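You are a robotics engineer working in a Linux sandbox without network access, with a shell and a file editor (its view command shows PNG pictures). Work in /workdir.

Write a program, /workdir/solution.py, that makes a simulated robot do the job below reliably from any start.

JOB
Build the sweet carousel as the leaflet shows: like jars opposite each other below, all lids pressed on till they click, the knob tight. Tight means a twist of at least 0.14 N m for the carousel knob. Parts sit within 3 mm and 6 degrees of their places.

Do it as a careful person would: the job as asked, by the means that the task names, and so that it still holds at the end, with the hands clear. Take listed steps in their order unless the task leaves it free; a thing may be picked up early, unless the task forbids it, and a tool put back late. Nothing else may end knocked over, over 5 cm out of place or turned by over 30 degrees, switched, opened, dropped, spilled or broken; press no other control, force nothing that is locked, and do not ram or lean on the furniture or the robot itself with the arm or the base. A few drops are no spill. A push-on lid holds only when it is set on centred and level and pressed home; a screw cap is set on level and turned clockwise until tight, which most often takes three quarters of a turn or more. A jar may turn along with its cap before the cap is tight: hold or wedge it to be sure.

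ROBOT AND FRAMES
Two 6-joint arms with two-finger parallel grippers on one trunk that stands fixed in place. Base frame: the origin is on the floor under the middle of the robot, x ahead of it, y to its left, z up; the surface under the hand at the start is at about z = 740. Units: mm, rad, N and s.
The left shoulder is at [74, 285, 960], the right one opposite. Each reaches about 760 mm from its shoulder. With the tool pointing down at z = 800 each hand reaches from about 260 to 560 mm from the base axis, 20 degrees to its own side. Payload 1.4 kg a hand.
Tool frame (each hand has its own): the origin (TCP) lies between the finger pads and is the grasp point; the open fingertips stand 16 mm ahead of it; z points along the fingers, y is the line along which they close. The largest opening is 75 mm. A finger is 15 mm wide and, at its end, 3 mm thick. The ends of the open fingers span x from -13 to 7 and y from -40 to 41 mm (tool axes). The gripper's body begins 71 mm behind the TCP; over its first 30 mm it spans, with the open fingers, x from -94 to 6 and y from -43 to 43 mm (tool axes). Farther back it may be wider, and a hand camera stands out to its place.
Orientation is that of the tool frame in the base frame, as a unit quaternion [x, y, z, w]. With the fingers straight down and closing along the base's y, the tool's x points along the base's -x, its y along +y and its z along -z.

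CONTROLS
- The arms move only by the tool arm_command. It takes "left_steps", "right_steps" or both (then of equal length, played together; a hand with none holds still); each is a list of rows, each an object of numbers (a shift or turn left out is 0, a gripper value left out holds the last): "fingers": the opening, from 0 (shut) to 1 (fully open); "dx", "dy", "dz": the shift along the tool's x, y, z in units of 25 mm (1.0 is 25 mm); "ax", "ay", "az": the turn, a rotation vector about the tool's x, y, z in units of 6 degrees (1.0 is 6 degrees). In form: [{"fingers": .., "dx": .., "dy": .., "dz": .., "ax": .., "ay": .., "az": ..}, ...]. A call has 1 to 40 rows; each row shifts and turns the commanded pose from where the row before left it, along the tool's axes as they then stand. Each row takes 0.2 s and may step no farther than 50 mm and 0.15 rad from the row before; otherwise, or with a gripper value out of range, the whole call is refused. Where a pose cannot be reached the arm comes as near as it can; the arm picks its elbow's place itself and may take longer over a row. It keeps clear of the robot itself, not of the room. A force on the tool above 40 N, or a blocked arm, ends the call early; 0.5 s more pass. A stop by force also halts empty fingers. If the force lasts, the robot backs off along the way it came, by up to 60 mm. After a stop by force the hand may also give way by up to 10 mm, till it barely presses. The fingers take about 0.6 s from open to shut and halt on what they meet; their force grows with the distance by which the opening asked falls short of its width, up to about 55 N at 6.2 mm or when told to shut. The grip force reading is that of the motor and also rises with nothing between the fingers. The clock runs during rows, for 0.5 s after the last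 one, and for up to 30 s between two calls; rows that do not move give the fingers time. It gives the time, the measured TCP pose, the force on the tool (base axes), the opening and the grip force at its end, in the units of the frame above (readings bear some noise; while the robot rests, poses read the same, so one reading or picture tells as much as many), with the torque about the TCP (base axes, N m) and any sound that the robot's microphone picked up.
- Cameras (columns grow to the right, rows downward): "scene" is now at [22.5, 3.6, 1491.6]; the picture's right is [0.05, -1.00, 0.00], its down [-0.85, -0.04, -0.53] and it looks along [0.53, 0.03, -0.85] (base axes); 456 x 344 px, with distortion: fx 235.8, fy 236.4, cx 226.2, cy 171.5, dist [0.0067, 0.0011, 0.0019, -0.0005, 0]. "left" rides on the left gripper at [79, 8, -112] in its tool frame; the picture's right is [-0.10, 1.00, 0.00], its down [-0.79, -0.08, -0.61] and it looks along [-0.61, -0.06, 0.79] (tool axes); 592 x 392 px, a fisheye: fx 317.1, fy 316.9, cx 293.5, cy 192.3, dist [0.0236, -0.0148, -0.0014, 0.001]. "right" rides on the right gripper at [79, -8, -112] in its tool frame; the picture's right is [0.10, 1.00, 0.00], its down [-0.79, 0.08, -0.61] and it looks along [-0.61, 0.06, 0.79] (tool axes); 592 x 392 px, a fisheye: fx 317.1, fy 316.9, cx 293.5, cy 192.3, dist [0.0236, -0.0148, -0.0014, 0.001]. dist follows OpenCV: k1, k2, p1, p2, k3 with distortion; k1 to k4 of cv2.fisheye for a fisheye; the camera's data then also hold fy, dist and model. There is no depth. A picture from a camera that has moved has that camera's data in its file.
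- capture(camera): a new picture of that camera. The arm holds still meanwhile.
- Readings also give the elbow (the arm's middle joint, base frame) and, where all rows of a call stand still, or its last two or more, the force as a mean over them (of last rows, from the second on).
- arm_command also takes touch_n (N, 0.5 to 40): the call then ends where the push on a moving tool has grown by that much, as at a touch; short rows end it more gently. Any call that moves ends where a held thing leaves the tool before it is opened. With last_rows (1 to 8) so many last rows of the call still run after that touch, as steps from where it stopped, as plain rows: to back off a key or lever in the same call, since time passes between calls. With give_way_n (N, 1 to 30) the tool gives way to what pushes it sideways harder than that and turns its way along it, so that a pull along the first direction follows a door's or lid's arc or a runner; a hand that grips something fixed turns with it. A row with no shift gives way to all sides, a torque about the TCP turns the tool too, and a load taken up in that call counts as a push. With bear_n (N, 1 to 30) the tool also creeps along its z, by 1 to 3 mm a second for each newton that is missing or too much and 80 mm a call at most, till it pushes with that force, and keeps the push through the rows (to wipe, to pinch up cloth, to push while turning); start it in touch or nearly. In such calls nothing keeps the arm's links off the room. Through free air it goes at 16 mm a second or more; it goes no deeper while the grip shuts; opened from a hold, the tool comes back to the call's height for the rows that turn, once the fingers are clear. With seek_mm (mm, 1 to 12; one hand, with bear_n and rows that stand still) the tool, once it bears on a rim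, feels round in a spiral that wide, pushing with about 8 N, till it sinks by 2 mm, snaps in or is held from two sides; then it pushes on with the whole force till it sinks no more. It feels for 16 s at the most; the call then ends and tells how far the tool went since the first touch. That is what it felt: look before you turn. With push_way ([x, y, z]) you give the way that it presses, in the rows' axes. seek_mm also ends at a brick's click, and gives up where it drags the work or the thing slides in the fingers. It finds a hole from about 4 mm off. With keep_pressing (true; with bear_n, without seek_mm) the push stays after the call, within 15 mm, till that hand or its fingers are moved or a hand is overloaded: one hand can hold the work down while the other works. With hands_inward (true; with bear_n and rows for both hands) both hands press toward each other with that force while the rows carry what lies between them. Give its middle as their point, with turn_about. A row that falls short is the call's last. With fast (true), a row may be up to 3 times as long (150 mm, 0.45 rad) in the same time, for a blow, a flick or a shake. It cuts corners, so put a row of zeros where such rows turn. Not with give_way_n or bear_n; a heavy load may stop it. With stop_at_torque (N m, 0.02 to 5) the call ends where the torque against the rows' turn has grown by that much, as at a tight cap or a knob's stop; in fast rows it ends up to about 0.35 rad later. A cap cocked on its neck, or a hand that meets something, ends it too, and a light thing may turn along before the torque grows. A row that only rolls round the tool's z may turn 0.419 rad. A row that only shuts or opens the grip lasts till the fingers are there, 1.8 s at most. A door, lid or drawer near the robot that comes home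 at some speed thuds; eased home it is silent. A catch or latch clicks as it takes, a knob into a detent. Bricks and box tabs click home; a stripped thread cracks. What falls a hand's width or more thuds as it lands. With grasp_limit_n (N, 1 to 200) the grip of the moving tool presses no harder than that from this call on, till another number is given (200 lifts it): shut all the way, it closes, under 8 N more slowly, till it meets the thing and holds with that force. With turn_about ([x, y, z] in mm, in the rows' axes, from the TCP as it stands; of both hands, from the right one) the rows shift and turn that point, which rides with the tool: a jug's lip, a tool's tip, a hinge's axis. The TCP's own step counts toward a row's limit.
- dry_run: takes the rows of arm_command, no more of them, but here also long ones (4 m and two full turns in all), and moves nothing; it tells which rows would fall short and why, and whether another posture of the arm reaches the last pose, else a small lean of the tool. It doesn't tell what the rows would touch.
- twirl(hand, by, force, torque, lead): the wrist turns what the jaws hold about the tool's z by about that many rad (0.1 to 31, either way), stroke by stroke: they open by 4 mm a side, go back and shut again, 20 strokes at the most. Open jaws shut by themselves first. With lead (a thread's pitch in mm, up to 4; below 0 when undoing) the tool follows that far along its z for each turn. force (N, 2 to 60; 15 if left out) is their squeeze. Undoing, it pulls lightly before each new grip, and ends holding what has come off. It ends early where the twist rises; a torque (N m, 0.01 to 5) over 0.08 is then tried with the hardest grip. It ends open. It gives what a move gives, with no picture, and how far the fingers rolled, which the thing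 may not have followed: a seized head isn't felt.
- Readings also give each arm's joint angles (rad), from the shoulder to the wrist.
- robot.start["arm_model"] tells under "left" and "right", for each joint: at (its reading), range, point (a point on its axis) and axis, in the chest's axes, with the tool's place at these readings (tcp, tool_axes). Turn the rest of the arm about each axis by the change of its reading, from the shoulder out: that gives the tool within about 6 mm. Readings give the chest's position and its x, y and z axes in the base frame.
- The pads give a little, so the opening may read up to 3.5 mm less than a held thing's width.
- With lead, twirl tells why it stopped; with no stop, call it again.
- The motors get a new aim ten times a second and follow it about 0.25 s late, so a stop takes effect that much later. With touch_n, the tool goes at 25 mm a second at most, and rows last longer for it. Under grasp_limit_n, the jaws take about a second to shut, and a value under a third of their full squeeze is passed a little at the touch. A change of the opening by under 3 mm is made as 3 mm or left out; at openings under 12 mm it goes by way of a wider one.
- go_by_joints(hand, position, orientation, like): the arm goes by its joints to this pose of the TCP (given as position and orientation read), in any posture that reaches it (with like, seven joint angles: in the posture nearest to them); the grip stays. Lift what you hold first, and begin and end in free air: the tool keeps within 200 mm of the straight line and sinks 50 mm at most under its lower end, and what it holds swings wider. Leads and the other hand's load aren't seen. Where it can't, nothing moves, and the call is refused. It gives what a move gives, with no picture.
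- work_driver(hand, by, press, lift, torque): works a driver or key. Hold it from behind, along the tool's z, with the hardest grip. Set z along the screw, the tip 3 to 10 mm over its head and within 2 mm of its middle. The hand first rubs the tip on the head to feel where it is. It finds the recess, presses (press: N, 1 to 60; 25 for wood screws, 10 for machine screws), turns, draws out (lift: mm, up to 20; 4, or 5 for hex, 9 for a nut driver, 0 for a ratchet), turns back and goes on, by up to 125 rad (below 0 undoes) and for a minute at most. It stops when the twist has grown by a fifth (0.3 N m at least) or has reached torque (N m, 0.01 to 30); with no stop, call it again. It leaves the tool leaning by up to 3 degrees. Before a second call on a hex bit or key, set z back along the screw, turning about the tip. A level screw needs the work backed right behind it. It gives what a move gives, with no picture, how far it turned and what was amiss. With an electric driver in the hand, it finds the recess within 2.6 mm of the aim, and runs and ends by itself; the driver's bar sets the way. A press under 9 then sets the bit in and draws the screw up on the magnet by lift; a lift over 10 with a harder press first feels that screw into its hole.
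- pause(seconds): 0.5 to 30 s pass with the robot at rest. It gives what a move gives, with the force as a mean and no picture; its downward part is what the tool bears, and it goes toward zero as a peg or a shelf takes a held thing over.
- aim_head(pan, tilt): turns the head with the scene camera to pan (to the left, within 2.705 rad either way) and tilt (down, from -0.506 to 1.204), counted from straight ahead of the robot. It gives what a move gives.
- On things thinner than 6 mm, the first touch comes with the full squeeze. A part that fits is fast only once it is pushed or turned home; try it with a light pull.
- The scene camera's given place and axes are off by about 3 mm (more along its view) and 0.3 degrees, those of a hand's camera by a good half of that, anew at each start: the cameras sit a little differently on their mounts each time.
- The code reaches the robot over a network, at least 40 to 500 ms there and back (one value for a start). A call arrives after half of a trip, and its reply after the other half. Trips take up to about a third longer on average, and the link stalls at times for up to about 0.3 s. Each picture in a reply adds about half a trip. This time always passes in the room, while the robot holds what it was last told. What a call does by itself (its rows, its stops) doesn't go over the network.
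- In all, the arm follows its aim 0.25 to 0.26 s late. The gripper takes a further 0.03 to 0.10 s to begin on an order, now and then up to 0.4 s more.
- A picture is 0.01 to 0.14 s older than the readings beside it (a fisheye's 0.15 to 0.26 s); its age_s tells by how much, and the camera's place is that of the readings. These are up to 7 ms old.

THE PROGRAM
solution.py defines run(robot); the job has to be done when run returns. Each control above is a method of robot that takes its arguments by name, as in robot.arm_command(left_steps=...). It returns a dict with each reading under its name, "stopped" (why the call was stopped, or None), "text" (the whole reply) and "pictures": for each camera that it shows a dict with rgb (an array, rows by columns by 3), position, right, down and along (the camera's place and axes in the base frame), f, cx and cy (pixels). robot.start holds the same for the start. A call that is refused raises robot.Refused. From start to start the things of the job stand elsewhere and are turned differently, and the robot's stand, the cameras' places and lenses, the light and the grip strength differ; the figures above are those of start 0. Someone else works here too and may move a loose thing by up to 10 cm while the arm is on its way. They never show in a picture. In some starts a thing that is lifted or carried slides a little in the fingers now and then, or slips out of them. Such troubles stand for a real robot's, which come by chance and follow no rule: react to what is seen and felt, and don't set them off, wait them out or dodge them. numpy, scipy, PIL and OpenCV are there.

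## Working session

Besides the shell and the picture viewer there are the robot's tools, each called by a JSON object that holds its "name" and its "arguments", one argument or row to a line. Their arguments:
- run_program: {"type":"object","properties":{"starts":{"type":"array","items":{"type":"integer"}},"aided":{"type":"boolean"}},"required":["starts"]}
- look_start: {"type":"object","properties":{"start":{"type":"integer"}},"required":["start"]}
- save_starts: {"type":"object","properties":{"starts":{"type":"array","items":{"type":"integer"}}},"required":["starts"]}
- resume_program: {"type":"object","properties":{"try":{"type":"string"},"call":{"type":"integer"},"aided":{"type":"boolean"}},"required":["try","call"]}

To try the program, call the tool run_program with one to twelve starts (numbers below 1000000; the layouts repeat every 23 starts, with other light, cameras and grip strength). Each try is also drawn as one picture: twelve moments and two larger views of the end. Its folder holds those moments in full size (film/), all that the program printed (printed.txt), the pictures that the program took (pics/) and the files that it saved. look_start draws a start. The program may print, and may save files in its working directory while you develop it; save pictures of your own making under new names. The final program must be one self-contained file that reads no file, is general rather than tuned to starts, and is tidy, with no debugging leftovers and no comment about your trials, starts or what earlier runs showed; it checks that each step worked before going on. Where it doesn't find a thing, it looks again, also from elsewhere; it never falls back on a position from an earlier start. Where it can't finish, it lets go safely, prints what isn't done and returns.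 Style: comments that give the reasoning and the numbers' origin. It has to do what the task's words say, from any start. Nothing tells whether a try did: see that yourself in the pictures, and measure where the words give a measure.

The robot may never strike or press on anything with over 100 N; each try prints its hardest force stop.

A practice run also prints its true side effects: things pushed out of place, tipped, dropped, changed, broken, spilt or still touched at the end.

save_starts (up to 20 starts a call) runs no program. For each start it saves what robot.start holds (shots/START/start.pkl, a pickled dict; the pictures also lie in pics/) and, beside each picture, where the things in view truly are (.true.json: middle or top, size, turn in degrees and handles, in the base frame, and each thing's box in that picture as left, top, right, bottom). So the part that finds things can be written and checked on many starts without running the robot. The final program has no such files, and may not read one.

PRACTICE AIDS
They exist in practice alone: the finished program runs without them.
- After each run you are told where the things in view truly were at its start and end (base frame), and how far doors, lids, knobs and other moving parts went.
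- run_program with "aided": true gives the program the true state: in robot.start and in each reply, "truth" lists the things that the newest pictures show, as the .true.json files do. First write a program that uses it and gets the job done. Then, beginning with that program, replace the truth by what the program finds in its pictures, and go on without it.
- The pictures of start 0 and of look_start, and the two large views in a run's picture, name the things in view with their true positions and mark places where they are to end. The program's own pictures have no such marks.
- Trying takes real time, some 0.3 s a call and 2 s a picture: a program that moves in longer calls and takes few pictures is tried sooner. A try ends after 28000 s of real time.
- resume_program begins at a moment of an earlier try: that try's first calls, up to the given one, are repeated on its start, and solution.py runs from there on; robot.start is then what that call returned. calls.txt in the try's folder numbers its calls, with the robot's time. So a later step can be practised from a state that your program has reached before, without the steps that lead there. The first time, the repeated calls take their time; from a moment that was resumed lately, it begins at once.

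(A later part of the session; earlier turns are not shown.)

```bash
cd /workdir; cat src/c_vision.py src/d_arm.py
```

```text
# ---------------------------------------------------------------- pictures

def camera_frame(picture):
    u, _, v = np.linalg.svd(np.array([picture["right"], picture["down"], picture["along"]], float).T)
    return frame(picture["position"], u @ v)


class Shot:
    """One picture with its lens. blocked marks the pixels that the camera's own gripper covers."""

    def __init__(self, picture, camera):
        self.camera = camera
        self.image = np.asarray(picture["rgb"], np.float32)
        self.focal = np.array([picture["f"], picture.get("fy", picture["f"])])
        self.centre = np.array([picture["cx"], picture["cy"]])
        self.lens = np.r_[picture.get("dist", ()), np.zeros(5)]
        self.fisheye = picture.get("model") == "fisheye"
        self.size = np.array(self.image.shape[1::-1])
        self.blocked = np.zeros(self.image.shape[:2], np.uint8)
        smooth = cv2.GaussianBlur(self.image, (0, 0), 1.3 if self.fisheye else .8)
        self.slopes = [cv2.Sobel(smooth, cv2.CV_32F, 1 - i, i) / 8 for i in (0, 1)]

    def pixels(self, X):
        """Pixels of points given in the camera's frame (OpenCV's two lens models)."""
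        k = self.lens
        if self.fisheye:
            r = np.hypot(X[..., 0], X[..., 1]) + 1e-9
            t = np.arctan2(r, X[..., 2])
            flat = X[..., :2] * (t * np.polyval([k[3], k[2], k[1], k[0], 1], t * t) / r)[..., None]
        else:
            x, y = (X[..., i] / np.maximum(X[..., 2], 1e-3) for i in (0, 1))
            r2 = x * x + y * y
            grow = np.polyval([k[4], k[1], k[0], 1], r2)
            flat = np.stack([x * grow + 2 * k[2] * x * y + k[3] * (r2 + 2 * x * x),
                             y * grow + 2 * k[3] * x * y + k[2] * (r2 + 2 * y * y)], -1)
        return flat * self.focal + self.centre

    def project(self, points):
        return self.pixels(apply(invert(self.camera.pose()), points))

    def shows(self, uv, fingers_too=True):
        inside = ((uv > 3) & (uv < self.size - 4)).all(-1)
        u, v = np.moveaxis(np.clip(uv, 0, self.size - 1).astype(int), -1, 0)
        return inside & (self.blocked[v, u] < (1 if fingers_too else 2))

    @staticmethod
    def sample(image, uv):
        flat = np.pad(uv.reshape(-1, 2), ((0, -(uv.size // 2) % 256), (0, 0))).astype(np.float32).reshape(-1, 256, 2)
        values = cv2.remap(image, flat, None, cv2.INTER_CUBIC, borderMode=cv2.BORDER_REPLICATE)
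        return values.reshape(-1, 3)[:uv.size // 2].reshape(*uv.shape[:-1], 3)

    def trace(self, T, line):
        """For an outline at pose T: its pixels, their outward normals, the length of edge (px) that each stands for,
        and how each pixel moves (2x6) with the part's six errors."""
        to_camera = invert(self.camera.pose()) @ T
        X = apply(to_camera, line.points)
        uv = self.pixels(X)
        rate = np.stack([self.pixels(X + .1 * axis) - uv for axis in to_camera[:3, :3].T], -1) / .1
        tangent, outward = (np.einsum("nij,nj->ni", rate, v) for v in (line.along, line.outward))
        normal = unit(tangent[:, ::-1] * [1, -1])
        normal *= np.sign((normal * outward).sum(1))[:, None]
        rate = np.concatenate([rate, np.cross(line.points[:, None], rate)], -1)
        return np.where(X[:, 2:] > 20, uv, -99), normal, np.linalg.norm(tangent, axis=1) * line.length, rate

    def edge_strength(self, uv, normal, mix):
        """From -1 to 1: how well the picture's slope at each pixel suits an edge with this normal."""
        across = -sum(self.sample(self.slopes[i], uv) * normal[..., i:i + 1] for i in (0, 1))
        # Slopes of 10 grey levels a pixel are clear edges; an edge of unknown sign counts for less.
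        return np.where(mix.any(-1), np.tanh((across * mix).sum(-1) / 10), np.tanh(abs(across).mean(-1) / 10) - .3)

    def edge_offsets(self, uv, normal, mix, reach):
        """How far along its normal each edge point truly lies (px, to a tenth or so), and the contrast there."""
        steps = np.arange(-reach - 1, reach + 1.01, .5)
        across = uv[:, None] + steps[:, None] * normal[:, None]
        profile = sum(self.sample(self.image, across + k * (normal[:, ::-1] * [1, -1])[:, None]) for k in (-1, 0, 1)) / 3
        fall = profile[:, :-4] + profile[:, 1:-3] - profile[:, 3:-1] - profile[:, 4:]
        fall = np.where(mix.any(1)[:, None], (fall * mix[:, None]).sum(2), abs(fall).mean(2))
        steps = steps[2:-2]
        peak = (fall[:, 1:-1] >= fall[:, :-2]) & (fall[:, 1:-1] > fall[:, 2:])
        i = 1 + np.argmax(np.where(peak, fall[:, 1:-1], -1) * np.exp(-(steps[1:-1] / reach) ** 2), 1)
        rows = np.arange(len(i))
        a, b, c = (fall[rows, i + k] for k in (-1, 0, 1))
        return steps[i] + np.clip(.25 * (a - c) / np.minimum(a - 2 * b + c, -1e-3), -.5, .5), b * peak[rows, i - 1]


def hidden(eye, points, parts, balls):
    """Which points are hidden from the eye by these parts, these balls (x, y, z, radius) or the robot's plate."""
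    distance = np.linalg.norm(points - eye, axis=1)[:, None]
    ways = (points - eye) / distance
    along = ways @ (balls[:, :3] - eye).T
    miss = ((balls[:, :3] - eye) ** 2).sum(1) - along ** 2
    covered = ((miss < balls[:, 3] ** 2) & (along > 0) & (along < distance)).any(1)
    crossing = eye + ways * (PLATE[2] - eye[2]) / (ways[:, 2:] + 1e-9)
    covered |= (eye[2] > PLATE[2]) & (points[:, 2] < PLATE[2]) & (crossing[:, 0] < PLATE[0] + 6) & (abs(crossing[:, 1]) < PLATE[1] + 6)
    for part, T, margin in parts:
        e, d = (eye - T[:3, 3]) @ T[:3, :3], ways @ T[:3, :3] + 1e-9
        radius, bottom, top = (np.array(part.kind.solids) + [margin, -margin, margin]).T
        a, b = (d[:, :2] ** 2).sum(1)[:, None], (d[:, :2] @ e[:2])[:, None]
        root = b * b - a * (e[:2] @ e[:2] - radius ** 2)
        half = np.sqrt(np.maximum(root, 0))
        caps = np.sort([(bottom - e[2]) / d[:, 2:], (top - e[2]) / d[:, 2:]], 0)
        enter, leave = np.maximum((-b - half) / a, caps[0]), np.minimum((half - b) / a, caps[1])
        covered |= ((root > 0) & (enter < leave) & (leave > 0) & (enter < distance - 3)).any(1)
    return covered


# step: the part's six errors; share: the part of the visible outline that was found; length: of that outline (px).
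Sighting = namedtuple("Sighting", "step information pull share length surprise")


def fit_outline(shot, T, line, cov, held=False):
    """Fits an outline, believed at pose T with covariance cov, to the picture. None if too little of it shows."""

    def solve(information, pull):
        return cov @ np.linalg.solve(np.eye(6) + information @ cov, pull)

    uv, normal, length, rate = shot.trace(T, line)
    shows = shot.shows(uv, not held)
    if shows.sum() < 10 or length[shows].sum() < 16:
        return None

    # First the outline is tried on a grid of poses, up to three standard deviations along each way in which its
    # errors move it across itself. The grid is 1.5 px fine, or coarser if that would take over 4000 poses.
    some = np.flatnonzero(shows)[::1 + shows.sum() // 70]
    variances, ways = np.linalg.eigh(cov)
    root = ways * np.sqrt(np.maximum(variances, 0))
    _, sizes, modes = np.linalg.svd(np.einsum("ni,nij->nj", normal[some], rate[some]) @ root / np.sqrt(len(some)))
    counts = next(n for n in (np.floor(3 * sizes / fine) for fine in 1.5 * 1.2 ** np.arange(60)) if (2 * n + 1).prod() < 4000)
    tries = np.stack(np.meshgrid(*(np.arange(-n, n + 1) * 3 / (n + .5) for n in counts)), -1).reshape(-1, 6)
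    odds = (tries ** 2).sum(1)
    steps = tries[odds < 13] @ modes @ root.T
    tried = uv[some] + np.einsum("nij,hj->hni", rate[some], steps)
    score = (shot.edge_strength(tried, normal[some], line.mix[some]) * shot.shows(tried, not held)).mean(1)
    step = steps[np.argmax(score - .012 * odds[odds < 13])]

    # Then each edge point looks for its edge, in ever narrower strips, and the pose follows by least squares.
    for reach in (6, 4, 3, 2, 2) if shot.fisheye else (3, 2, 2):
        uv, normal, length, rate = shot.trace(T @ nudge(step), line)
        shows = shot.shows(uv, not held)
        if shows.sum() < 10:
            return None
        offset, contrast = shot.edge_offsets(uv[shows], normal[shows], line.mix[shows], reach)
        rows = np.einsum("ni,nij->nj", normal[shows], rate[shows])
        signed = line.mix[shows].any(1)
        # Points scatter by about 0.4 px, and those nearer than 3 px to each other share their noise.
        weight = (np.clip(contrast / 30, 0, 1) ** 2 * np.minimum(length[shows] / 3, 1) * np.where(signed, 1, .4)
                  / (1 + (offset / (reach / 3)) ** 2) ** 2 / .4 ** 2)
        # Blur and sharpening make a whole outline look up to 0.2 px too wide or narrow; that is averaged out.
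        weights = np.diag(weight) - np.outer(weight, weight) / (weight.sum() + 1 / .2 ** 2)
        information, pull = rows.T @ weights @ rows, rows.T @ weights @ (offset + rows @ step)
        # No single picture is trusted beyond the accuracy of the part's model.
        damping = np.linalg.inv(np.eye(6) + information * play(.15, .15, .3, .2) ** 2)
        information, pull = damping @ information, damping @ pull
        step = solve(information, pull)
    counted = length[shows] * np.where(signed, 1, .3)
    found = (abs(offset) < 1) & (contrast > 10)
    surprise = step @ (pull - information @ step)
    return Sighting(step, information, pull, counted[found].sum() / counted.sum(), counted.sum(), surprise)


def tinted(colours, tint):
    """Which of these colours (relative to the table top's) suit a kind's tint."""
    hue, saturation, value = cv2.cvtColor(np.float32(np.maximum(colours, 0))[None], cv2.COLOR_RGB2HSV)[0].T
    first, last, least, darkest, brightest = tint
    # Kinds without a colour of their own must be nearly grey.
    right = ((hue - first) % 360 <= last - first) & (saturation > least) if least else saturation < .33
    return right & (value > darkest) & (value < brightest)


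def candidates(shot, name, places, table_colour):
    """Those of the places on the table at which the picture shows the colour and outline of this kind, best first."""
    kind, eye = KINDS[name], shot.camera.pose()[:3, 3]
    toward = ray(bearing(eye - places))
    uv = shot.project(places + kind.patch[0] * toward + kind.patch[1] * UP)
    places = places[shot.shows(uv) & tinted(shot.sample(shot.image, uv) / table_colour, kind.tint)]
    if not len(places):
        return []
    # The parts are round, so one outline, turned toward the camera, does for all places.
    line = outline(name, np.array([np.median(apart(places, eye)), 0, eye[2] - TABLE]))
    some = np.flatnonzero((line.edge < 3) & line.mix.any(1))
    some = some[::1 + len(some) // 40]
    if len(some) < 6:
        return []
    turns = Rotation.from_rotvec(np.outer(bearing(eye - places), UP)).as_matrix()
    uv, ahead, outside = (shot.project(places[:, None] + np.einsum("gij,nj->gni", turns, (line.points + by)[some]))
                          for by in (0, .2 * line.along, .2 * line.outward))
    normal = unit((ahead - uv)[..., ::-1] * [1, -1])
    normal *= np.sign((normal * (outside - uv)).sum(-1))[..., None]
    score = (shot.edge_strength(uv, normal, line.mix[some]) * shot.shows(uv)).mean(1)
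    best = []
    while len(best) < kind.count + 6 and score.max() > .2:
        best.append((score.max(), places[score.argmax()]))
        score[apart(places, best[-1][1]) < 1.5 * kind.solids[0][0] + 5] = 0
    return best


# ---------------------------------------------------------------- an arm

FULL_OPENING = 75.0
FINGERTIP = np.array([6.5, 0, 16])      # the corner of the fingers that is lowest when the tool leans
# The joints are springs (N m / rad) with dry friction, so each stops short of its command by a dead band (rad).
STIFFNESS = np.array([80, 80, 80, 10, 10, 10.0])
DEAD_BAND = np.array([3.5, 11, 10, 7, 4.5, 5]) / 1000
# Mean and spread of the error model: the stand's shift (mm) and tilt; each joint's zero; the links' bending per N m
# at joints 2 to 5; each joint's backlash; and a small rest in each joint that changes as the arm moves on.
ARM_ERRORS = np.r_[np.zeros(12), .001, .002, .006, .004, np.full(6, -.001), np.zeros(6)]
ARM_SPREADS = np.r_[6, 4, 4, .012, .018, .005, np.full(6, .035), .003, .003, .006, .008, np.full(6, .0015), np.full(6, .0015)]


def blob(middle, radius=0.0, half_height=0.0, rounding=0.0):
    """Everything that can collide is an upright cylinder with a rounded skin; a ball is one of no size."""
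    return [*middle, radius, half_height, rounding]


def gaps(a, b):
    """The distance between each of the blobs a and each of the blobs b; below zero where they overlap."""
    a, b = a[:, None], b[None]
    across = apart(a, b) - a[..., 3] - b[..., 3]
    up = abs(a[..., 2] - b[..., 2]) - a[..., 4] - b[..., 4]
    return (np.hypot(np.maximum(across, 0), np.maximum(up, 0)) + np.minimum(np.maximum(across, up), 0)
            - a[..., 5] - b[..., 5])


def finger_balls():
    """One finger, its inner face at y = 0: a wedge 15 mm wide and 3 thick at its end, 70 wide and 22 thick at its root."""
    balls = []
    for z in (14.5, 6, -3, -13, -25, -39, -54):
        r = np.interp(z, (-55, 14.5), (11, 1.5))
        near, far = 7 - r, np.interp(z, (-62, -43, -11, 15), (-66, -52, -31, -8.6)) + r
        balls += [(x, r, z, r) for x in np.linspace(near, far, 3 if z > -10 else 4)]
    return np.array(balls)


FINGER = finger_balls()
# The gripper's body as the task gives it, and the motor behind it.
BODY = np.array([(x, y, -80, 15) for x in (-79, -56, -32, -9) for y in (-28, 0, 28)]
                + [(x, y, -67, 4) for x in (-90, -44, 2) for y in (-39, -13, 13, 39)]
                + [(-44, 0, -125, 40), (-44, 0, -168, 42)] + [(x, 0, -125, 9) for x in (10, 30, 50)], float)


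class Arm:
    """Knows where its tool truly is, as far as the belief does, and moves it there."""

    def __init__(self, robot, belief, hand):
        self.robot, self.belief, self.hand = robot, belief, hand
        self.errors = ARM_ERRORS.copy()
        belief.add(self, ARM_SPREADS)
        self.held, self.heard = None, ""
        self.sense = np.zeros(6)            # which way each joint last moved, from -1 to 1
        self.dead_band, self.bias = DEAD_BAND.copy(), np.zeros(6)
        self.q = None
        self.read(robot.start)
        self.command, self.aim = self.q.copy(), self.read_pose
        self.mount = invert(self.read_pose) @ camera_frame(robot.start["pictures"][hand])
        self.camera = Node(belief, self, self.mount, play(1.6, 2, .2, .2))
        self.body = np.vstack([BODY, [*apply(self.mount, [0, 0, -6]), 20]])

    def read(self, reply):
        self.read_pose = frame(reply[self.hand + "_position"],
                               Rotation.from_quat(reply[self.hand + "_orientation"]).as_matrix())
        self.opening = reply[self.hand + "_gripper_width"]
        self.heard += str(reply.get("heard") or "")
        self.set_joints(inverse(self.hand, self.read_pose))

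    def set_joints(self, q):
        if self.q is not None:
            # The model's small rest is forgotten over a third of a radian of joint travel.
            kept, rest = np.exp(-np.linalg.norm(q - self.q) / .35), slice(self.states.stop - 6, self.states.stop)
            self.errors[-6:] *= kept
            self.belief.replace(rest, kept * np.eye(len(self.belief.cov))[rest])
            self.belief.cov[rest, rest] += np.diag((1 - kept ** 2) * ARM_SPREADS[-6:] ** 2)
        self.q, self.known = q, None

    def correct(self, change):
        self.errors += change
        self.known = None

    def load(self, q, push=0.0):
        """Joint torques from the weight of what is held, and from pushing down with the fingertips."""
        T, points, axes = forward(self.hand, q)
        weight = self.held.kind.weight if self.held else 0
        return joint_torques(points, axes, apply(T, [0, 0, 8] if self.held else FINGERTIP), (push - weight) * UP)

    def effects(self, q):
        """How the true joint angles depend on the errors that follow the stand's."""
        T, points, axes = forward(self.hand, q)
        torque = self.load(q)
        # Rough weights (N) of the upper arm, forearm, wrist and gripper, each borne by the joints before it.
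        for joints, at, weight in ((2, points[1:3].mean(0), 15), (3, points[2:4].mean(0), 10),
                                   (4, points[4], 9), (5, points[5] + 80 * T[:3, 2], 7)):
            torque[:joints] += joint_torques(points, axes, at, -weight * UP)[:joints]
        return np.hstack([np.eye(6), np.diag(torque)[:, 1:5], np.diag(self.sense), np.eye(6)])

    def stand(self):
        return frame(shoulder(self.hand)) @ nudge(self.errors[:6]) @ frame(-shoulder(self.hand))

    def pose(self):
        if self.known is None:
            self.known = self.stand() @ forward(self.hand, self.q + self.effects(self.q) @ self.errors[6:])[0]
        return self.known

    def motion(self):
        effects = self.effects(self.q)
        _, points, axes = forward(self.hand, self.q + effects @ self.errors[6:])
        J = np.zeros((6, len(self.belief.cov)))
        J[:, self.states] = np.hstack([adjoint(frame(shoulder(self.hand))),
                                       adjoint(self.stand()) @ np.vstack([np.cross(points, axes).T, axes.T]) @ effects])
        return J

    def joints_for(self, T):
        """The joint readings at which the tool truly stands at T."""
        q = inverse(self.hand, invert(self.stand()) @ T)
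        return q - self.effects(q) @ self.errors[6:]

    def room_in_joints(self, T):
        """How far (rad) the joints stay from their stops at T. An elbow within 0.3 rad of straight counts as one."""
        q = inverse(self.hand, invert(self.stand()) @ T) - self.errors[6:12]
        return min((q - Q_LOW).min(), (Q_HIGH - q).min(), q[2] - .54)

    def balls(self, T, opening):
        """The fingers and the rest of the arm as balls (x, y, z, radius), with the tool at T."""
        fingers = np.vstack([(FINGER + [0, opening / 2, 0, 0]) * [1, side, 1, 1] for side in (1, -1)])
        _, points, _ = forward(self.hand, inverse(self.hand, T))
        links = [(*(points[i] + u * (points[i + 1] - points[i])), 48) for i in (1, 2) for u in (.25, .5, .75, 1)]
        fingers, body = (np.c_[apply(T, b[:, :3]), b[:, 3]] for b in (fingers, self.body))
        return fingers, np.vstack([body, links])

    def send(self, commands, opening=None, **options):
        """Plays these joint commands, one a row, as steps of the commanded pose."""
        for first in range(0, len(commands), 40):
            rows = []
            for self.command in commands[first:first + 40]:
                goal = forward(self.hand, self.command)[0]
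                step = invert(self.aim) @ goal
                # A row may hold 50 mm and 0.15 rad.
                n = int(max(np.linalg.norm(step[:3, 3]) / 49, np.linalg.norm(rotvec(step[:3, :3])) / .147)) + 1
                piece = rotvec(step[:3, :3]) / n
                for i in range(n):
                    shift = step[:3, 3] @ nudge(np.r_[0, 0, 0, i * piece])[:3, :3] / n
                    rows.append(dict(zip(("dx", "dy", "dz", "ax", "ay", "az"), np.r_[shift / 25, piece / (6 * DEG)].tolist())))
                self.aim = goal
            if opening is not None:
                rows[0]["fingers"] = float(np.clip(opening / FULL_OPENING, 0, 1))
            for start in range(0, len(rows), 40):
                reply = self.robot.arm_command(**{self.hand + "_steps": rows[start:start + 40]}, **options)
                self.read(reply)
                if reply["stopped"]:
                    self.command, self.aim = self.q.copy(), self.read_pose
                    self.sense[:] = 0
                    raise Trouble(f"the {self.hand} arm was stopped: {reply['stopped']}")
        return reply

    def follow(self, poses, opening=None, free=True, push=0.0, rest=1):
        """Moves through these true tool poses, pushing down with so many newtons (one figure, or one for each pose).
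        Each joint is commanded ahead by its dead band and by its give under the load. What is still missing after
        a move in free air improves those allowances."""
        # A row that only moves the fingers lasts till they are there.
        commands, before = [] if opening is None else [self.command], self.q
        for T, newtons in zip(poses, np.broadcast_to(push, len(poses))):
            q = self.joints_for(T)
            self.sense = np.clip(self.sense + (q - before) / .003, -1, 1)
            commands.append(q + self.bias + self.dead_band * self.sense - self.load(q, newtons) / STIFFNESS)
            before = q
        reply = self.send(commands + commands[-1:] * rest, opening)
        if free:
            missing = before - self.q
            self.bias += np.where(abs(missing) > .02, .8, .3) * missing
            self.dead_band = np.clip(self.dead_band + .12 * np.clip(missing, -.01, .01) * self.sense, 0, 2 * DEAD_BAND)
        return reply

    def move(self, T, step=12, **options):
        """A straight move that starts and ends gently, with rows of this many mm at the most."""
        start = self.pose()
        return self.follow(eased(lambda u: between(start, T, u), start, T, step), **options)

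    def strength(self, T):
        """The hardest push (N) at T: an arm counts as blocked once its command runs 130 mm or 0.43 rad ahead."""
        q = self.joints_for(T)
        step = invert(forward(self.hand, q)[0]) @ forward(self.hand, q - self.load(q, 20) / STIFFNESS)[0]
        return 20 * min(125 / np.linalg.norm(step[:3, 3]), .41 / np.linalg.norm(rotvec(step[:3, :3])))

    def grip(self, opening, **options):
        return self.send([self.command] * 2, opening, **options)


def between(A, B, u):
    return frame(A[:3, 3] + u * (B[:3, 3] - A[:3, 3]), A[:3, :3] @ nudge(np.r_[0, 0, 0, u * rotvec(A[:3, :3].T @ B[:3, :3])])[:3, :3])


def pace(steps):
    """Shares up to 1 on a cosine's pace, for a way that is so many of its longest steps long."""
    n = max(3, int(np.ceil(np.pi / 2 * steps)))
    return (1 - np.cos(np.pi * np.arange(1, n + 1) / n)) / 2


def eased(path, A, B, step):
    """Poses along path(0..1) from A to B; a radian of turning counts as 300 mm."""
    length = max(np.linalg.norm(B[:3, 3] - A[:3, 3]), 300 * np.linalg.norm(rotvec(A[:3, :3].T @ B[:3, :3])))
    return [path(u) for u in pace(length / step)]


def swung(hand, A, B, u):
    """The pose at the share u of a swing about the shoulder from A to B; it stays in reach where both ends are."""
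    hub = frame(shoulder(hand))
    a, b = (bearing(T[:3, 3] - hub[:3, 3]) for T in (A, B))
    flat_a, flat_b = (frame(R=turn(2, -angle)) @ invert(hub) @ T for angle, T in ((a, A), (b, B)))
    flat = between(flat_a, flat_b, u)
    # Far out it keeps to the chord, since an arc would bulge toward whatever stands behind the parts.
    flat[0, 3] = max(min(flat[0, 3], 350), flat[0, 3] * np.cos((b - a) / 2) / np.cos((b - a) * (u - .5)))
    return hub @ frame(R=turn(2, a + u * (b - a))) @ flat
```

```bash
cd /workdir; cat src/e_world.py src/f_plan.py
```

```text
# ---------------------------------------------------------------- the table, its parts and the cameras

# Parts that can't be mistaken come first, so that they rule out look-alikes: a lid for a washer, a label for the knob.
SEARCH_ORDER = ("large tier", "small tier", "foot", "blue lid", "white lid", "grape jar", "lemon jar", "mint jar",
                "washer", "knob", "sleeve")


class World:
    def __init__(self, robot):
        self.robot, self.belief = robot, Belief()
        self.arms = {hand: Arm(robot, self.belief, hand) for hand in SIDE}
        self.head = Node(self.belief, None, camera_frame(robot.start["pictures"]["scene"]), np.zeros(6))
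        self.scene = Node(self.belief, self.head, np.eye(4), play(3, 5, .3, .3))
        self.parts = []
        self.backdrop = np.zeros((0, 6))    # blobs for what stands on the table behind the parts
        eye = self.head.pose()
        # The head starts out turned to the work.
        self.middle = eye[:3, 3] + eye[:3, 2] * (TABLE - eye[2, 3]) / eye[2, 2]

    def named(self, name):
        return [part for part in self.parts if part.name == name]

    def add(self, name):
        self.parts.append(Part(self.belief, name))
        return self.parts[-1]

    def shoot(self, camera):
        picture = self.robot.capture(camera=camera)["pictures"][camera]
        if camera == "scene":
            self.head.local = camera_frame(picture)
            return Shot(picture, self.scene)
        arm = self.arms[camera]
        # The picture's data give the arm's pose to more digits than the readings do.
        arm.set_joints(inverse(camera, camera_frame(picture) @ invert(arm.mount)))
        shot = Shot(picture, arm.camera)
        finger = np.array([(7, 0, 16), (7, 3, 16), (-9, 0, 16), (7, 23, -55), (7, 23, -70), (7, 0, -70), (-68, 0, -62)])
        shapes = [(1, (finger + [0, arm.opening / 2, 0]) * [1, side, 1]) for side in (1, -1)]
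        shapes += [(2, [(7, y, z) for y in (-55, 0, 55) for z in (-60, -130)] + [(-68, y, -60) for y in (-40, 40)])]
        for mark, corners in shapes:
            hull = cv2.convexHull(shot.pixels(apply(invert(arm.camera.local), corners)).astype(np.int32))
            cv2.fillConvexPoly(shot.blocked, hull, mark)
        shot.blocked = cv2.dilate(shot.blocked, np.ones((11, 11), np.uint8))
        return shot

    def loose(self, part):
        """Whether it stands on the table with nothing on it."""
        return part.parent is None and not any(other.parent is part for other in self.parts)

    def seen(self, part):
        return part.sighting is not None and part.sighting.share > 0

    def missed(self, part):
        """Whether the newest picture should have shown the part, but did not."""
        return part.sighting is not None and part.sighting.share == 0

    def outlines(self, shot, parts):
        """The unhidden outline of each of these parts."""
        eye = shot.camera.pose()[:3, 3]
        poses = {part: part.pose() for part in self.parts if not part.lost}
        balls = np.vstack([np.vstack(arm.balls(arm.pose(), arm.opening)) + [0, 0, 0, 4]
                           for arm in self.arms.values() if arm.camera is not shot.camera])
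        lines = {}
        for part in parts:
            T = poses[part]
            line = outline(part.name, apply(invert(T), eye))
            if part.parent:
                # Off the table, a white part may show against the still whiter leaflet.
                line.mix[(line.mix > 0).all(1)] = 0
            # Others are grown by a millimetre, as an edge right beside theirs is spoilt; the part itself is shrunk.
            near = [(other, pose, -1.5 if other is part else 1) for other, pose in poses.items()
                    if np.linalg.norm(np.cross(pose[:3, 3] - eye, unit(T[:3, 3] - eye))) < 330]
            clear = ~hidden(eye, apply(T, line.points), near, balls)
            lines[part] = Outline(*(column[clear] for column in line))
        return lines

    def look(self, camera):
        """Takes a picture and lets every part that shows in it correct the belief."""
        shot = self.shoot(camera)
        for part in self.parts:
            part.sighting = None
        ahead = [part for part in self.parts if not part.lost and apply(invert(shot.camera.pose()), part.place())[2] > -60]
        # What a tier carries can't be looked for till it is known how the tier is turned.
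        for tier in [part for part in ahead if part.spin_unknown()]:
            self.match_anew(shot, tier)
        lines = self.outlines(shot, [part for part in ahead if part.sighting is None
                                     and not any(host.spin_unknown() for host in part.chain())])

        def clearness(part):
            uv, _, length, _ = shot.trace(part.pose(), lines[part])
            return (length * shot.shows(uv) * lines[part].mix.any(1)).sum() / (1 + len(part.kind.pockets))

        # The clearest go first: each match narrows the search for the next.
        for part in sorted((part for part in lines if len(lines[part].points) >= 10), key=clearness, reverse=True):
            self.match(shot, part, lines[part])
        for part in filter(self.loose, ahead):
            # A miss counts where at least 30 px of outline should have shown.
            doubted = self.missed(part) and part.sighting.length > 30
            part.credit = min(3, part.credit + self.seen(part) - doubted)
            part.lost = doubted and part.credit <= 0
        self.search(shot)
        return shot

    def doubts(self, part):
        """Ever wider covariances for how a part may have moved unnoticed."""
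        if isinstance(part.parent, Arm):
            # A held part can shift and swivel between the pads, but only within their plane.
            modes = adjoint(invert(part.local) @ frame([0, 0, 8]))[:, [0, 2, 4]] * [2.5, 2.5, 4 * DEG]
            return [size * modes @ modes.T for size in (0, 1, 9)]
        return [np.diag(play(across) ** 2) for across in ((0, 7) if self.loose(part) else (0,))]

    def match(self, shot, part, line):
        mapping = part.motion_against(shot.camera)
        doubts = self.doubts(part)
        for i, doubt in enumerate(doubts):
            seen = fit_outline(shot, part.pose(), line, mapping @ self.belief.cov @ mapping.T + doubt,
                               held=part.parent is shot.camera.parent)
            if seen is None:
                return
            # A part that has moved must match better to be believed. The surprise is a chi-square of few degrees.
            if seen.share > (.62 if i else .45) and seen.surprise < (25 if i + 1 == len(doubts) else 14):
                self.belief.cov[part.states, part.states] += doubt
                self.belief.learn(mapping, seen.information, seen.pull)
                part.sighting = seen
                return
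            part.sighting = seen._replace(share=0)

    def match_anew(self, shot, part):
        """Matches a part of which it isn't known how it is turned: a tier first by its rim alone."""
        line = self.outlines(shot, [part])[part]
        if part.kind.pockets:
            self.match(shot, part, Outline(*(column[line.edge < 3] for column in line)))
            if self.missed(part) or not self.find_spin(shot, part):
                return
            line = self.outlines(shot, [part])[part]
        self.match(shot, part, line)

    def find_spin(self, shot, tier):
        """Fits a tier's pockets and what stands in them at turns 12 degrees apart, to half a pocket's spacing either
        way. True if one turn suits clearly better than the others."""
        mapping = tier.motion_against(shot.camera)
        family = [part for part in self.parts if tier in part.chain()]
        half, tries = np.pi / len(tier.kind.pockets), []
        for angle in np.linspace(-half, half, int(half / (6 * DEG)) + 1):
            cov = mapping @ self.belief.cov @ mapping.T
            cov[5], cov[:, 5] = 0, 0
            cov[5, 5] = (2.5 * DEG) ** 2
            with tier.turned(angle):
                pieces = []
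                for part, line in self.outlines(shot, family).items():
                    T = invert(tier.pose()) @ part.pose()
                    line = line._replace(points=apply(T, line.points), along=line.along @ T[:3, :3].T,
                                         outward=line.outward @ T[:3, :3].T)
                    pieces.append([column[(line.edge > 2) | (part is not tier)] for column in line])
                seen = fit_outline(shot, tier.pose(), Outline(*map(np.concatenate, zip(*pieces))), cov)
            # Short outlines match by chance, so 30 px are counted against each.
            tries.append((seen.share * seen.length / (seen.length + 30), angle + seen.step[5]) if seen else (0, angle))
        share, angle = max(tries)
        clear = share > np.median([share for share, _ in tries]) + .15
        if clear:
            tier.spin_by(angle, 2)
        return clear

    def jostle(self, part, spun=4):
        """After a touch, this part and those that bear it may sit anywhere within their play."""
        *seated, base = part.chain()
        for part in seated:
            part.settle(play(0, spun=spun * bool(part.kind.pockets)))
        self.belief.loosen(base, play(.5))

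    def table_colour(self, shot, middle):
        """The median colour of the table top around a place; the parts cover too little of it to matter."""
        uv = shot.project(grid(middle, 180, 12))
        uv = uv[shot.shows(uv)]
        return np.median(shot.sample(shot.image, uv), 0) if len(uv) > 30 else None

    def search(self, shot):
        """Looks in this picture for parts that were never found, or that are not where they were."""
        for name in SEARCH_ORDER:
            strays = [part for part in self.named(name) if self.loose(part) and (part.lost or self.missed(part))]
            unknown = KINDS[name].count - len(self.named(name))
            if not strays and not unknown:
                continue
            # Someone else moves a thing by 100 mm at the most; a lost one may be anywhere in the arms' reach.
            anywhere = unknown or any(part.lost for part in strays)
            middle = self.middle if anywhere else np.r_[np.mean([part.place()[:2] for part in strays], 0), TABLE]
            places = grid(middle, 750 if anywhere else 125 + max(apart(part.place(), middle) for part in strays), 3)
            reach = np.min([apart(places, shoulder(hand)) for hand in SIDE], 0)
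            colour = self.table_colour(shot, middle)
            if colour is None:
                continue
            for place in self.discover(shot, name, places[(reach < 720) & (reach > 120)], colour, strays):
                nearest = min(strays, key=lambda part: apart(part.place(), place), default=None)
                if nearest and (apart(nearest.place(), place) < 125 or not unknown and nearest.lost):
                    strays.remove(nearest)
                elif unknown:
                    nearest, unknown = self.add(name), unknown - 1
                else:
                    continue
                nearest.reset(None, frame(place), play(6, spun=40 * bool(KINDS[name].pockets)))
                nearest.lost, nearest.credit = False, 1
                self.match_anew(shot, nearest)

    def discover(self, shot, name, places, colour, strays):
        """Places at which the picture shows a part of this kind that no known part accounts for, best first."""
        kind, eye = KINDS[name], shot.camera.pose()[:3, 3]
        known = [(part, part.pose(), 1) for part in self.parts if not part.lost and part not in strays]
        found = []
        for score, place in candidates(shot, name, places, colour):
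            patch = place + kind.patch[0] * ray(bearing(eye - place)) + kind.patch[1] * UP
            if hidden(eye, eye + 2 * (patch - eye)[None], known, np.zeros((0, 4)))[0] or any(
                    T[2, 3] < TABLE + 20 and apart(T[:3, 3], place) < part.kind.solids[0][0] + kind.solids[0][0] - 6
                    for part, T, _ in known):
                continue
            # A thing that stands on the table has table around it, unlike a drawing on the leaflet.
            uv = shot.project(place + (kind.solids[0][0] + 16) * ray(np.arange(24) * 15 * DEG))
            around = tinted(shot.sample(shot.image, uv) / colour, (0, 360, 0, .5, 1.6)).mean()
            line = outline(name, eye - place)
            line = Outline(*(column[line.edge < 3] for column in line))
            clear = ~hidden(eye, line.points + place, known, np.zeros((0, 4)))
            seen = fit_outline(shot, frame(place), Outline(*(column[clear] for column in line)), np.diag(play(3, .5) ** 2))
            if seen and seen.share > .6 and around > .4 and score > .3:
                found.append((score + seen.share + around / 2, place + seen.step[:3] * [1, 1, 0]))
        return [place for _, place in sorted(found, key=lambda entry: -entry[0])]


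def grid(middle, radius, step):
    """Places on the table within a circle."""
    steps = np.arange(-radius, radius, step)
    places = np.stack(np.meshgrid(steps + middle[0], steps + middle[1], [TABLE]), -1).reshape(-1, 3)
    return places[apart(places, middle) < radius]


# ---------------------------------------------------------------- planning

CLUTTER_TOP = TABLE + 75        # the tallest loose part, the sleeve
TABLE_BLOB = blob((0, 0, 0), 1e4, TABLE)
# The robot's plate as a row of discs with two small ones for its corners, and the head's mast behind its middle.
ROBOT_BLOBS = ([blob((PLATE[0] - 106, y, 0), 110, PLATE[2]) for y in np.linspace(106 - PLATE[1], PLATE[1] - 106, 9)]
               + [blob((PLATE[0] - 24, side * (PLATE[1] - 24), 0), 30, PLATE[2]) for side in (1, -1)]
               + [blob((-20, 0, 1200), 50, 400)])


def part_blobs(part, T):
    return [blob(apply(T, [0, 0, (bottom + top) / 2]), radius, (top - bottom) / 2 + radius * np.sin(tilt(T)))
            for radius, bottom, top in part.kind.solids]


def as_blobs(balls):
    return np.c_[balls[:, :3], np.zeros((len(balls), 2)), balls[:, 3]]


def fingertip_pose(point, heading, lean):
    R = attitude(heading, lean)
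    return frame(point - R @ FINGERTIP, R)


def grasp_pose(place, kind, heading, lean):
    """The tool pose that holds a part standing at this place."""
    # At a strong lean the camera hangs low; the grip then moves up to keep its middle 25 mm above the table.
    camera = 133 * np.cos(lean) - 76 * np.sin(lean)
    height = np.clip(TABLE + 25 - camera - place[2], *kind.grip[1:])
    # The pad lies ahead of the fingertips' corner by half a fingertip when the tool points down, and evenly about
    # it at 45 degrees.
    return fingertip_pose(place + height * UP - 7.5 * (1 - lean / (45 * DEG)) * ray(heading), heading, lean)


def usual_hold(kind, lean):
    """A part's pose in the tool after it was taken from the table with this lean."""
    return invert(grasp_pose(TABLE * UP, kind, 0.0, lean)) @ frame(TABLE * UP)


def tool_for(hold, place, heading):
    """The tool pose, at this heading, that stands a part with this pose in the tool upright at a place."""
    R = level(frame(R=attitude(heading, 0)) @ hold)[:3, :3] @ hold[:3, :3].T
    R = turn(2, heading - heading_of(R)) @ R
    return frame(place - R @ hold[:3, 3], R)


def heading_of(T):
    return bearing(T[:3, 1]) - np.pi / 2


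def open_width(kind, spare=11):
    return min(FULL_OPENING, 2 * (kind.grip[0] + spare))


def hover_height(kind):
    """How far above its hold the hand waits: fingertips over the part's top, and far enough for an even descent."""
    return max(25, kind.solids[-1][2] - kind.grip[1] + 8)


class Planner:
    """Answers where an arm has room, for the things as they are believed to stand when it is made."""

    def __init__(self, world, arm):
        self.arm = arm
        other = next(a for a in world.arms.values() if a is not arm)
        entries = [(part, b) for part in world.parts if part.parent is not arm for b in part_blobs(part, part.pose())]
        entries += [("table", TABLE_BLOB)] + [(None, b) for b in (*ROBOT_BLOBS, *world.backdrop)]
        self.owners, self.blobs = [owner for owner, _ in entries], np.array([b for _, b in entries])
        self.other_arm = as_blobs(np.vstack(other.balls(other.pose(), other.opening)))[::2]

    def but(self, spared):
        return self.blobs[[not any(owner is s for s in spared) for owner in self.owners]]

    def room(self, T, opening, gone=(), touched=(), cargo=None):
        """The least gap of the arm with its tool at T. Parts that are gone do not count; those that are touched
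        count for the arm but not for its fingers. cargo is a held part with its pose in the tool."""
        fingers, rest = map(as_blobs, self.arm.balls(T, opening))
        # The upper arm starts on the robot's own plate, so only the hand and forearm are tried.
        least = min(gaps(fingers, self.but((*gone, *touched))).min(), gaps(np.delete(rest, np.s_[-8:-5], 0), self.but(gone)).min())
        if cargo:
            least = min(least, gaps(np.array(part_blobs(cargo[0], T @ cargo[1])), self.but(gone)).min())
        return least

    def strain(self, poses, opening, **spared):
        """A cost for standing at all of these poses: it grows as gaps and joint ranges run out; inf if they do."""
        joints = min(self.arm.room_in_joints(T) for T in poses)
        if joints < .05:
            return np.inf
        room = min(self.room(T, opening, **spared) for T in poses)
        return np.inf if room < 2 else .05 / joints + (8 / min(room, 25)) ** 2

    def best_heading(self, place, poses_at, opening, **spared):
        """The least strain and its heading; the arm likes to work in its own plane."""
        own = bearing(place - shoulder(self.arm.hand))
        best = np.inf, own
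        for off in sorted(np.arange(-100, 101, 12.5) * DEG, key=abs):
            if .6 * off ** 2 < best[0]:
                best = min(best, (.6 * off ** 2 + self.strain(poses_at(own + off), opening, **spared), own + off))
        return best

    def pick(self, part, lean, place=None):
        """The least strain of taking a part (from another place, if given) with this lean, and the heading for it."""
        gone, place = ((), part.place()) if place is None else ((part,), place)

        def poses(heading):
            T = grasp_pose(place, part.kind, heading, lean)
            return [T, shifted(T, hover_height(part.kind) * UP)]
        return self.best_heading(place, poses, open_width(part.kind), touched=(part, "table"), gone=gone)

    def setting(self, part, hold, seat):
        """The least strain of setting a part into a seat, the heading for it, and the height from which the part
        must slide down by itself: on the spindle, the gripper's body stops the hand early."""
        place, top, options = seat.place(), max(seat.catches, default=0), []
        # A slide of up to 80 mm makes no sound, and it starts 20 mm or more below the last catch.
        for slide in range(0, int(np.clip(min(seat.catches, default=0) - 20, 0, 80)) + 1, 10):
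            strain, heading = self.best_heading(
                place, lambda heading: [tool_for(hold, place + height * UP, heading) for height in (top + 22, slide)],
                open_width(part.kind, 7), gone=(part,), touched=(seat.host or "table",))
            options.append((strain + slide / 50, heading, slide))
            if strain < .5:
                break
        return cheapest(options)

    def route(self, goal, opening):
        """Tool poses that lead to the goal with the most room, up to 30 mm, by the shortest of a few detours."""
        arm, start = self.arm, self.arm.pose()
        cargo = arm.held and (arm.held, arm.held.local)
        hub = shoulder(arm.hand)

        def room(T):
            if arm.room_in_joints(T) < 0:
                return -99
            others = gaps(as_blobs(np.vstack(arm.balls(T, opening)))[::3], self.other_arm).min() - 20
            return min(self.room(T, opening, cargo=cargo), others)

        def via(T, radius, height):
            out = min(radius, apart(T[:3, 3], hub)) * ray(bearing(T[:3, 3] - hub))
            return frame([*(hub + out)[:2], max(height, T[2, 3])], T[:3, :3])

        def length(stops):
            return sum(np.linalg.norm(a[:3, 3] - b[:3, 3]) for a, b in zip(stops, stops[1:]))

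        ways = [[start, goal]]
        for radius, height in itertools.product((900, 420, 340, 270), (0, 900, 960, 1010, 1060)):
            a, b = via(start, radius, height), via(goal, radius, height)
            ways += [[start, a, goal], [start, b, goal], [start, a, b, goal]]
        # Near either end the path need only be as free as that end is, and gain room as it leaves it.
        ends = [(T[:3, 3], room(T)) for T in (start, goal)]
        best = -np.inf, None
        for stops in sorted(ways, key=length):
            legs = [(a, b) for a, b in zip(stops, stops[1:]) if not np.allclose(a, b)] or [(start, goal)]
            poses = [T for a, b in legs for T in eased(lambda u: swung(arm.hand, a, b, u), a, b, 32)]
            spare = np.inf
            for T in poses[::-1]:
                wanted = min(30, *(gap - 2 + .15 * np.linalg.norm(T[:3, 3] - end) for end, gap in ends))
                spare = min(spare, room(T) - wanted)
                if spare <= best[0]:
                    break
            else:
                best = spare, poses
                if spare >= 0:
                    break
        if best[0] < -22:
            raise Trouble(f"the {arm.hand} arm has no free way")
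        return best[1]
```

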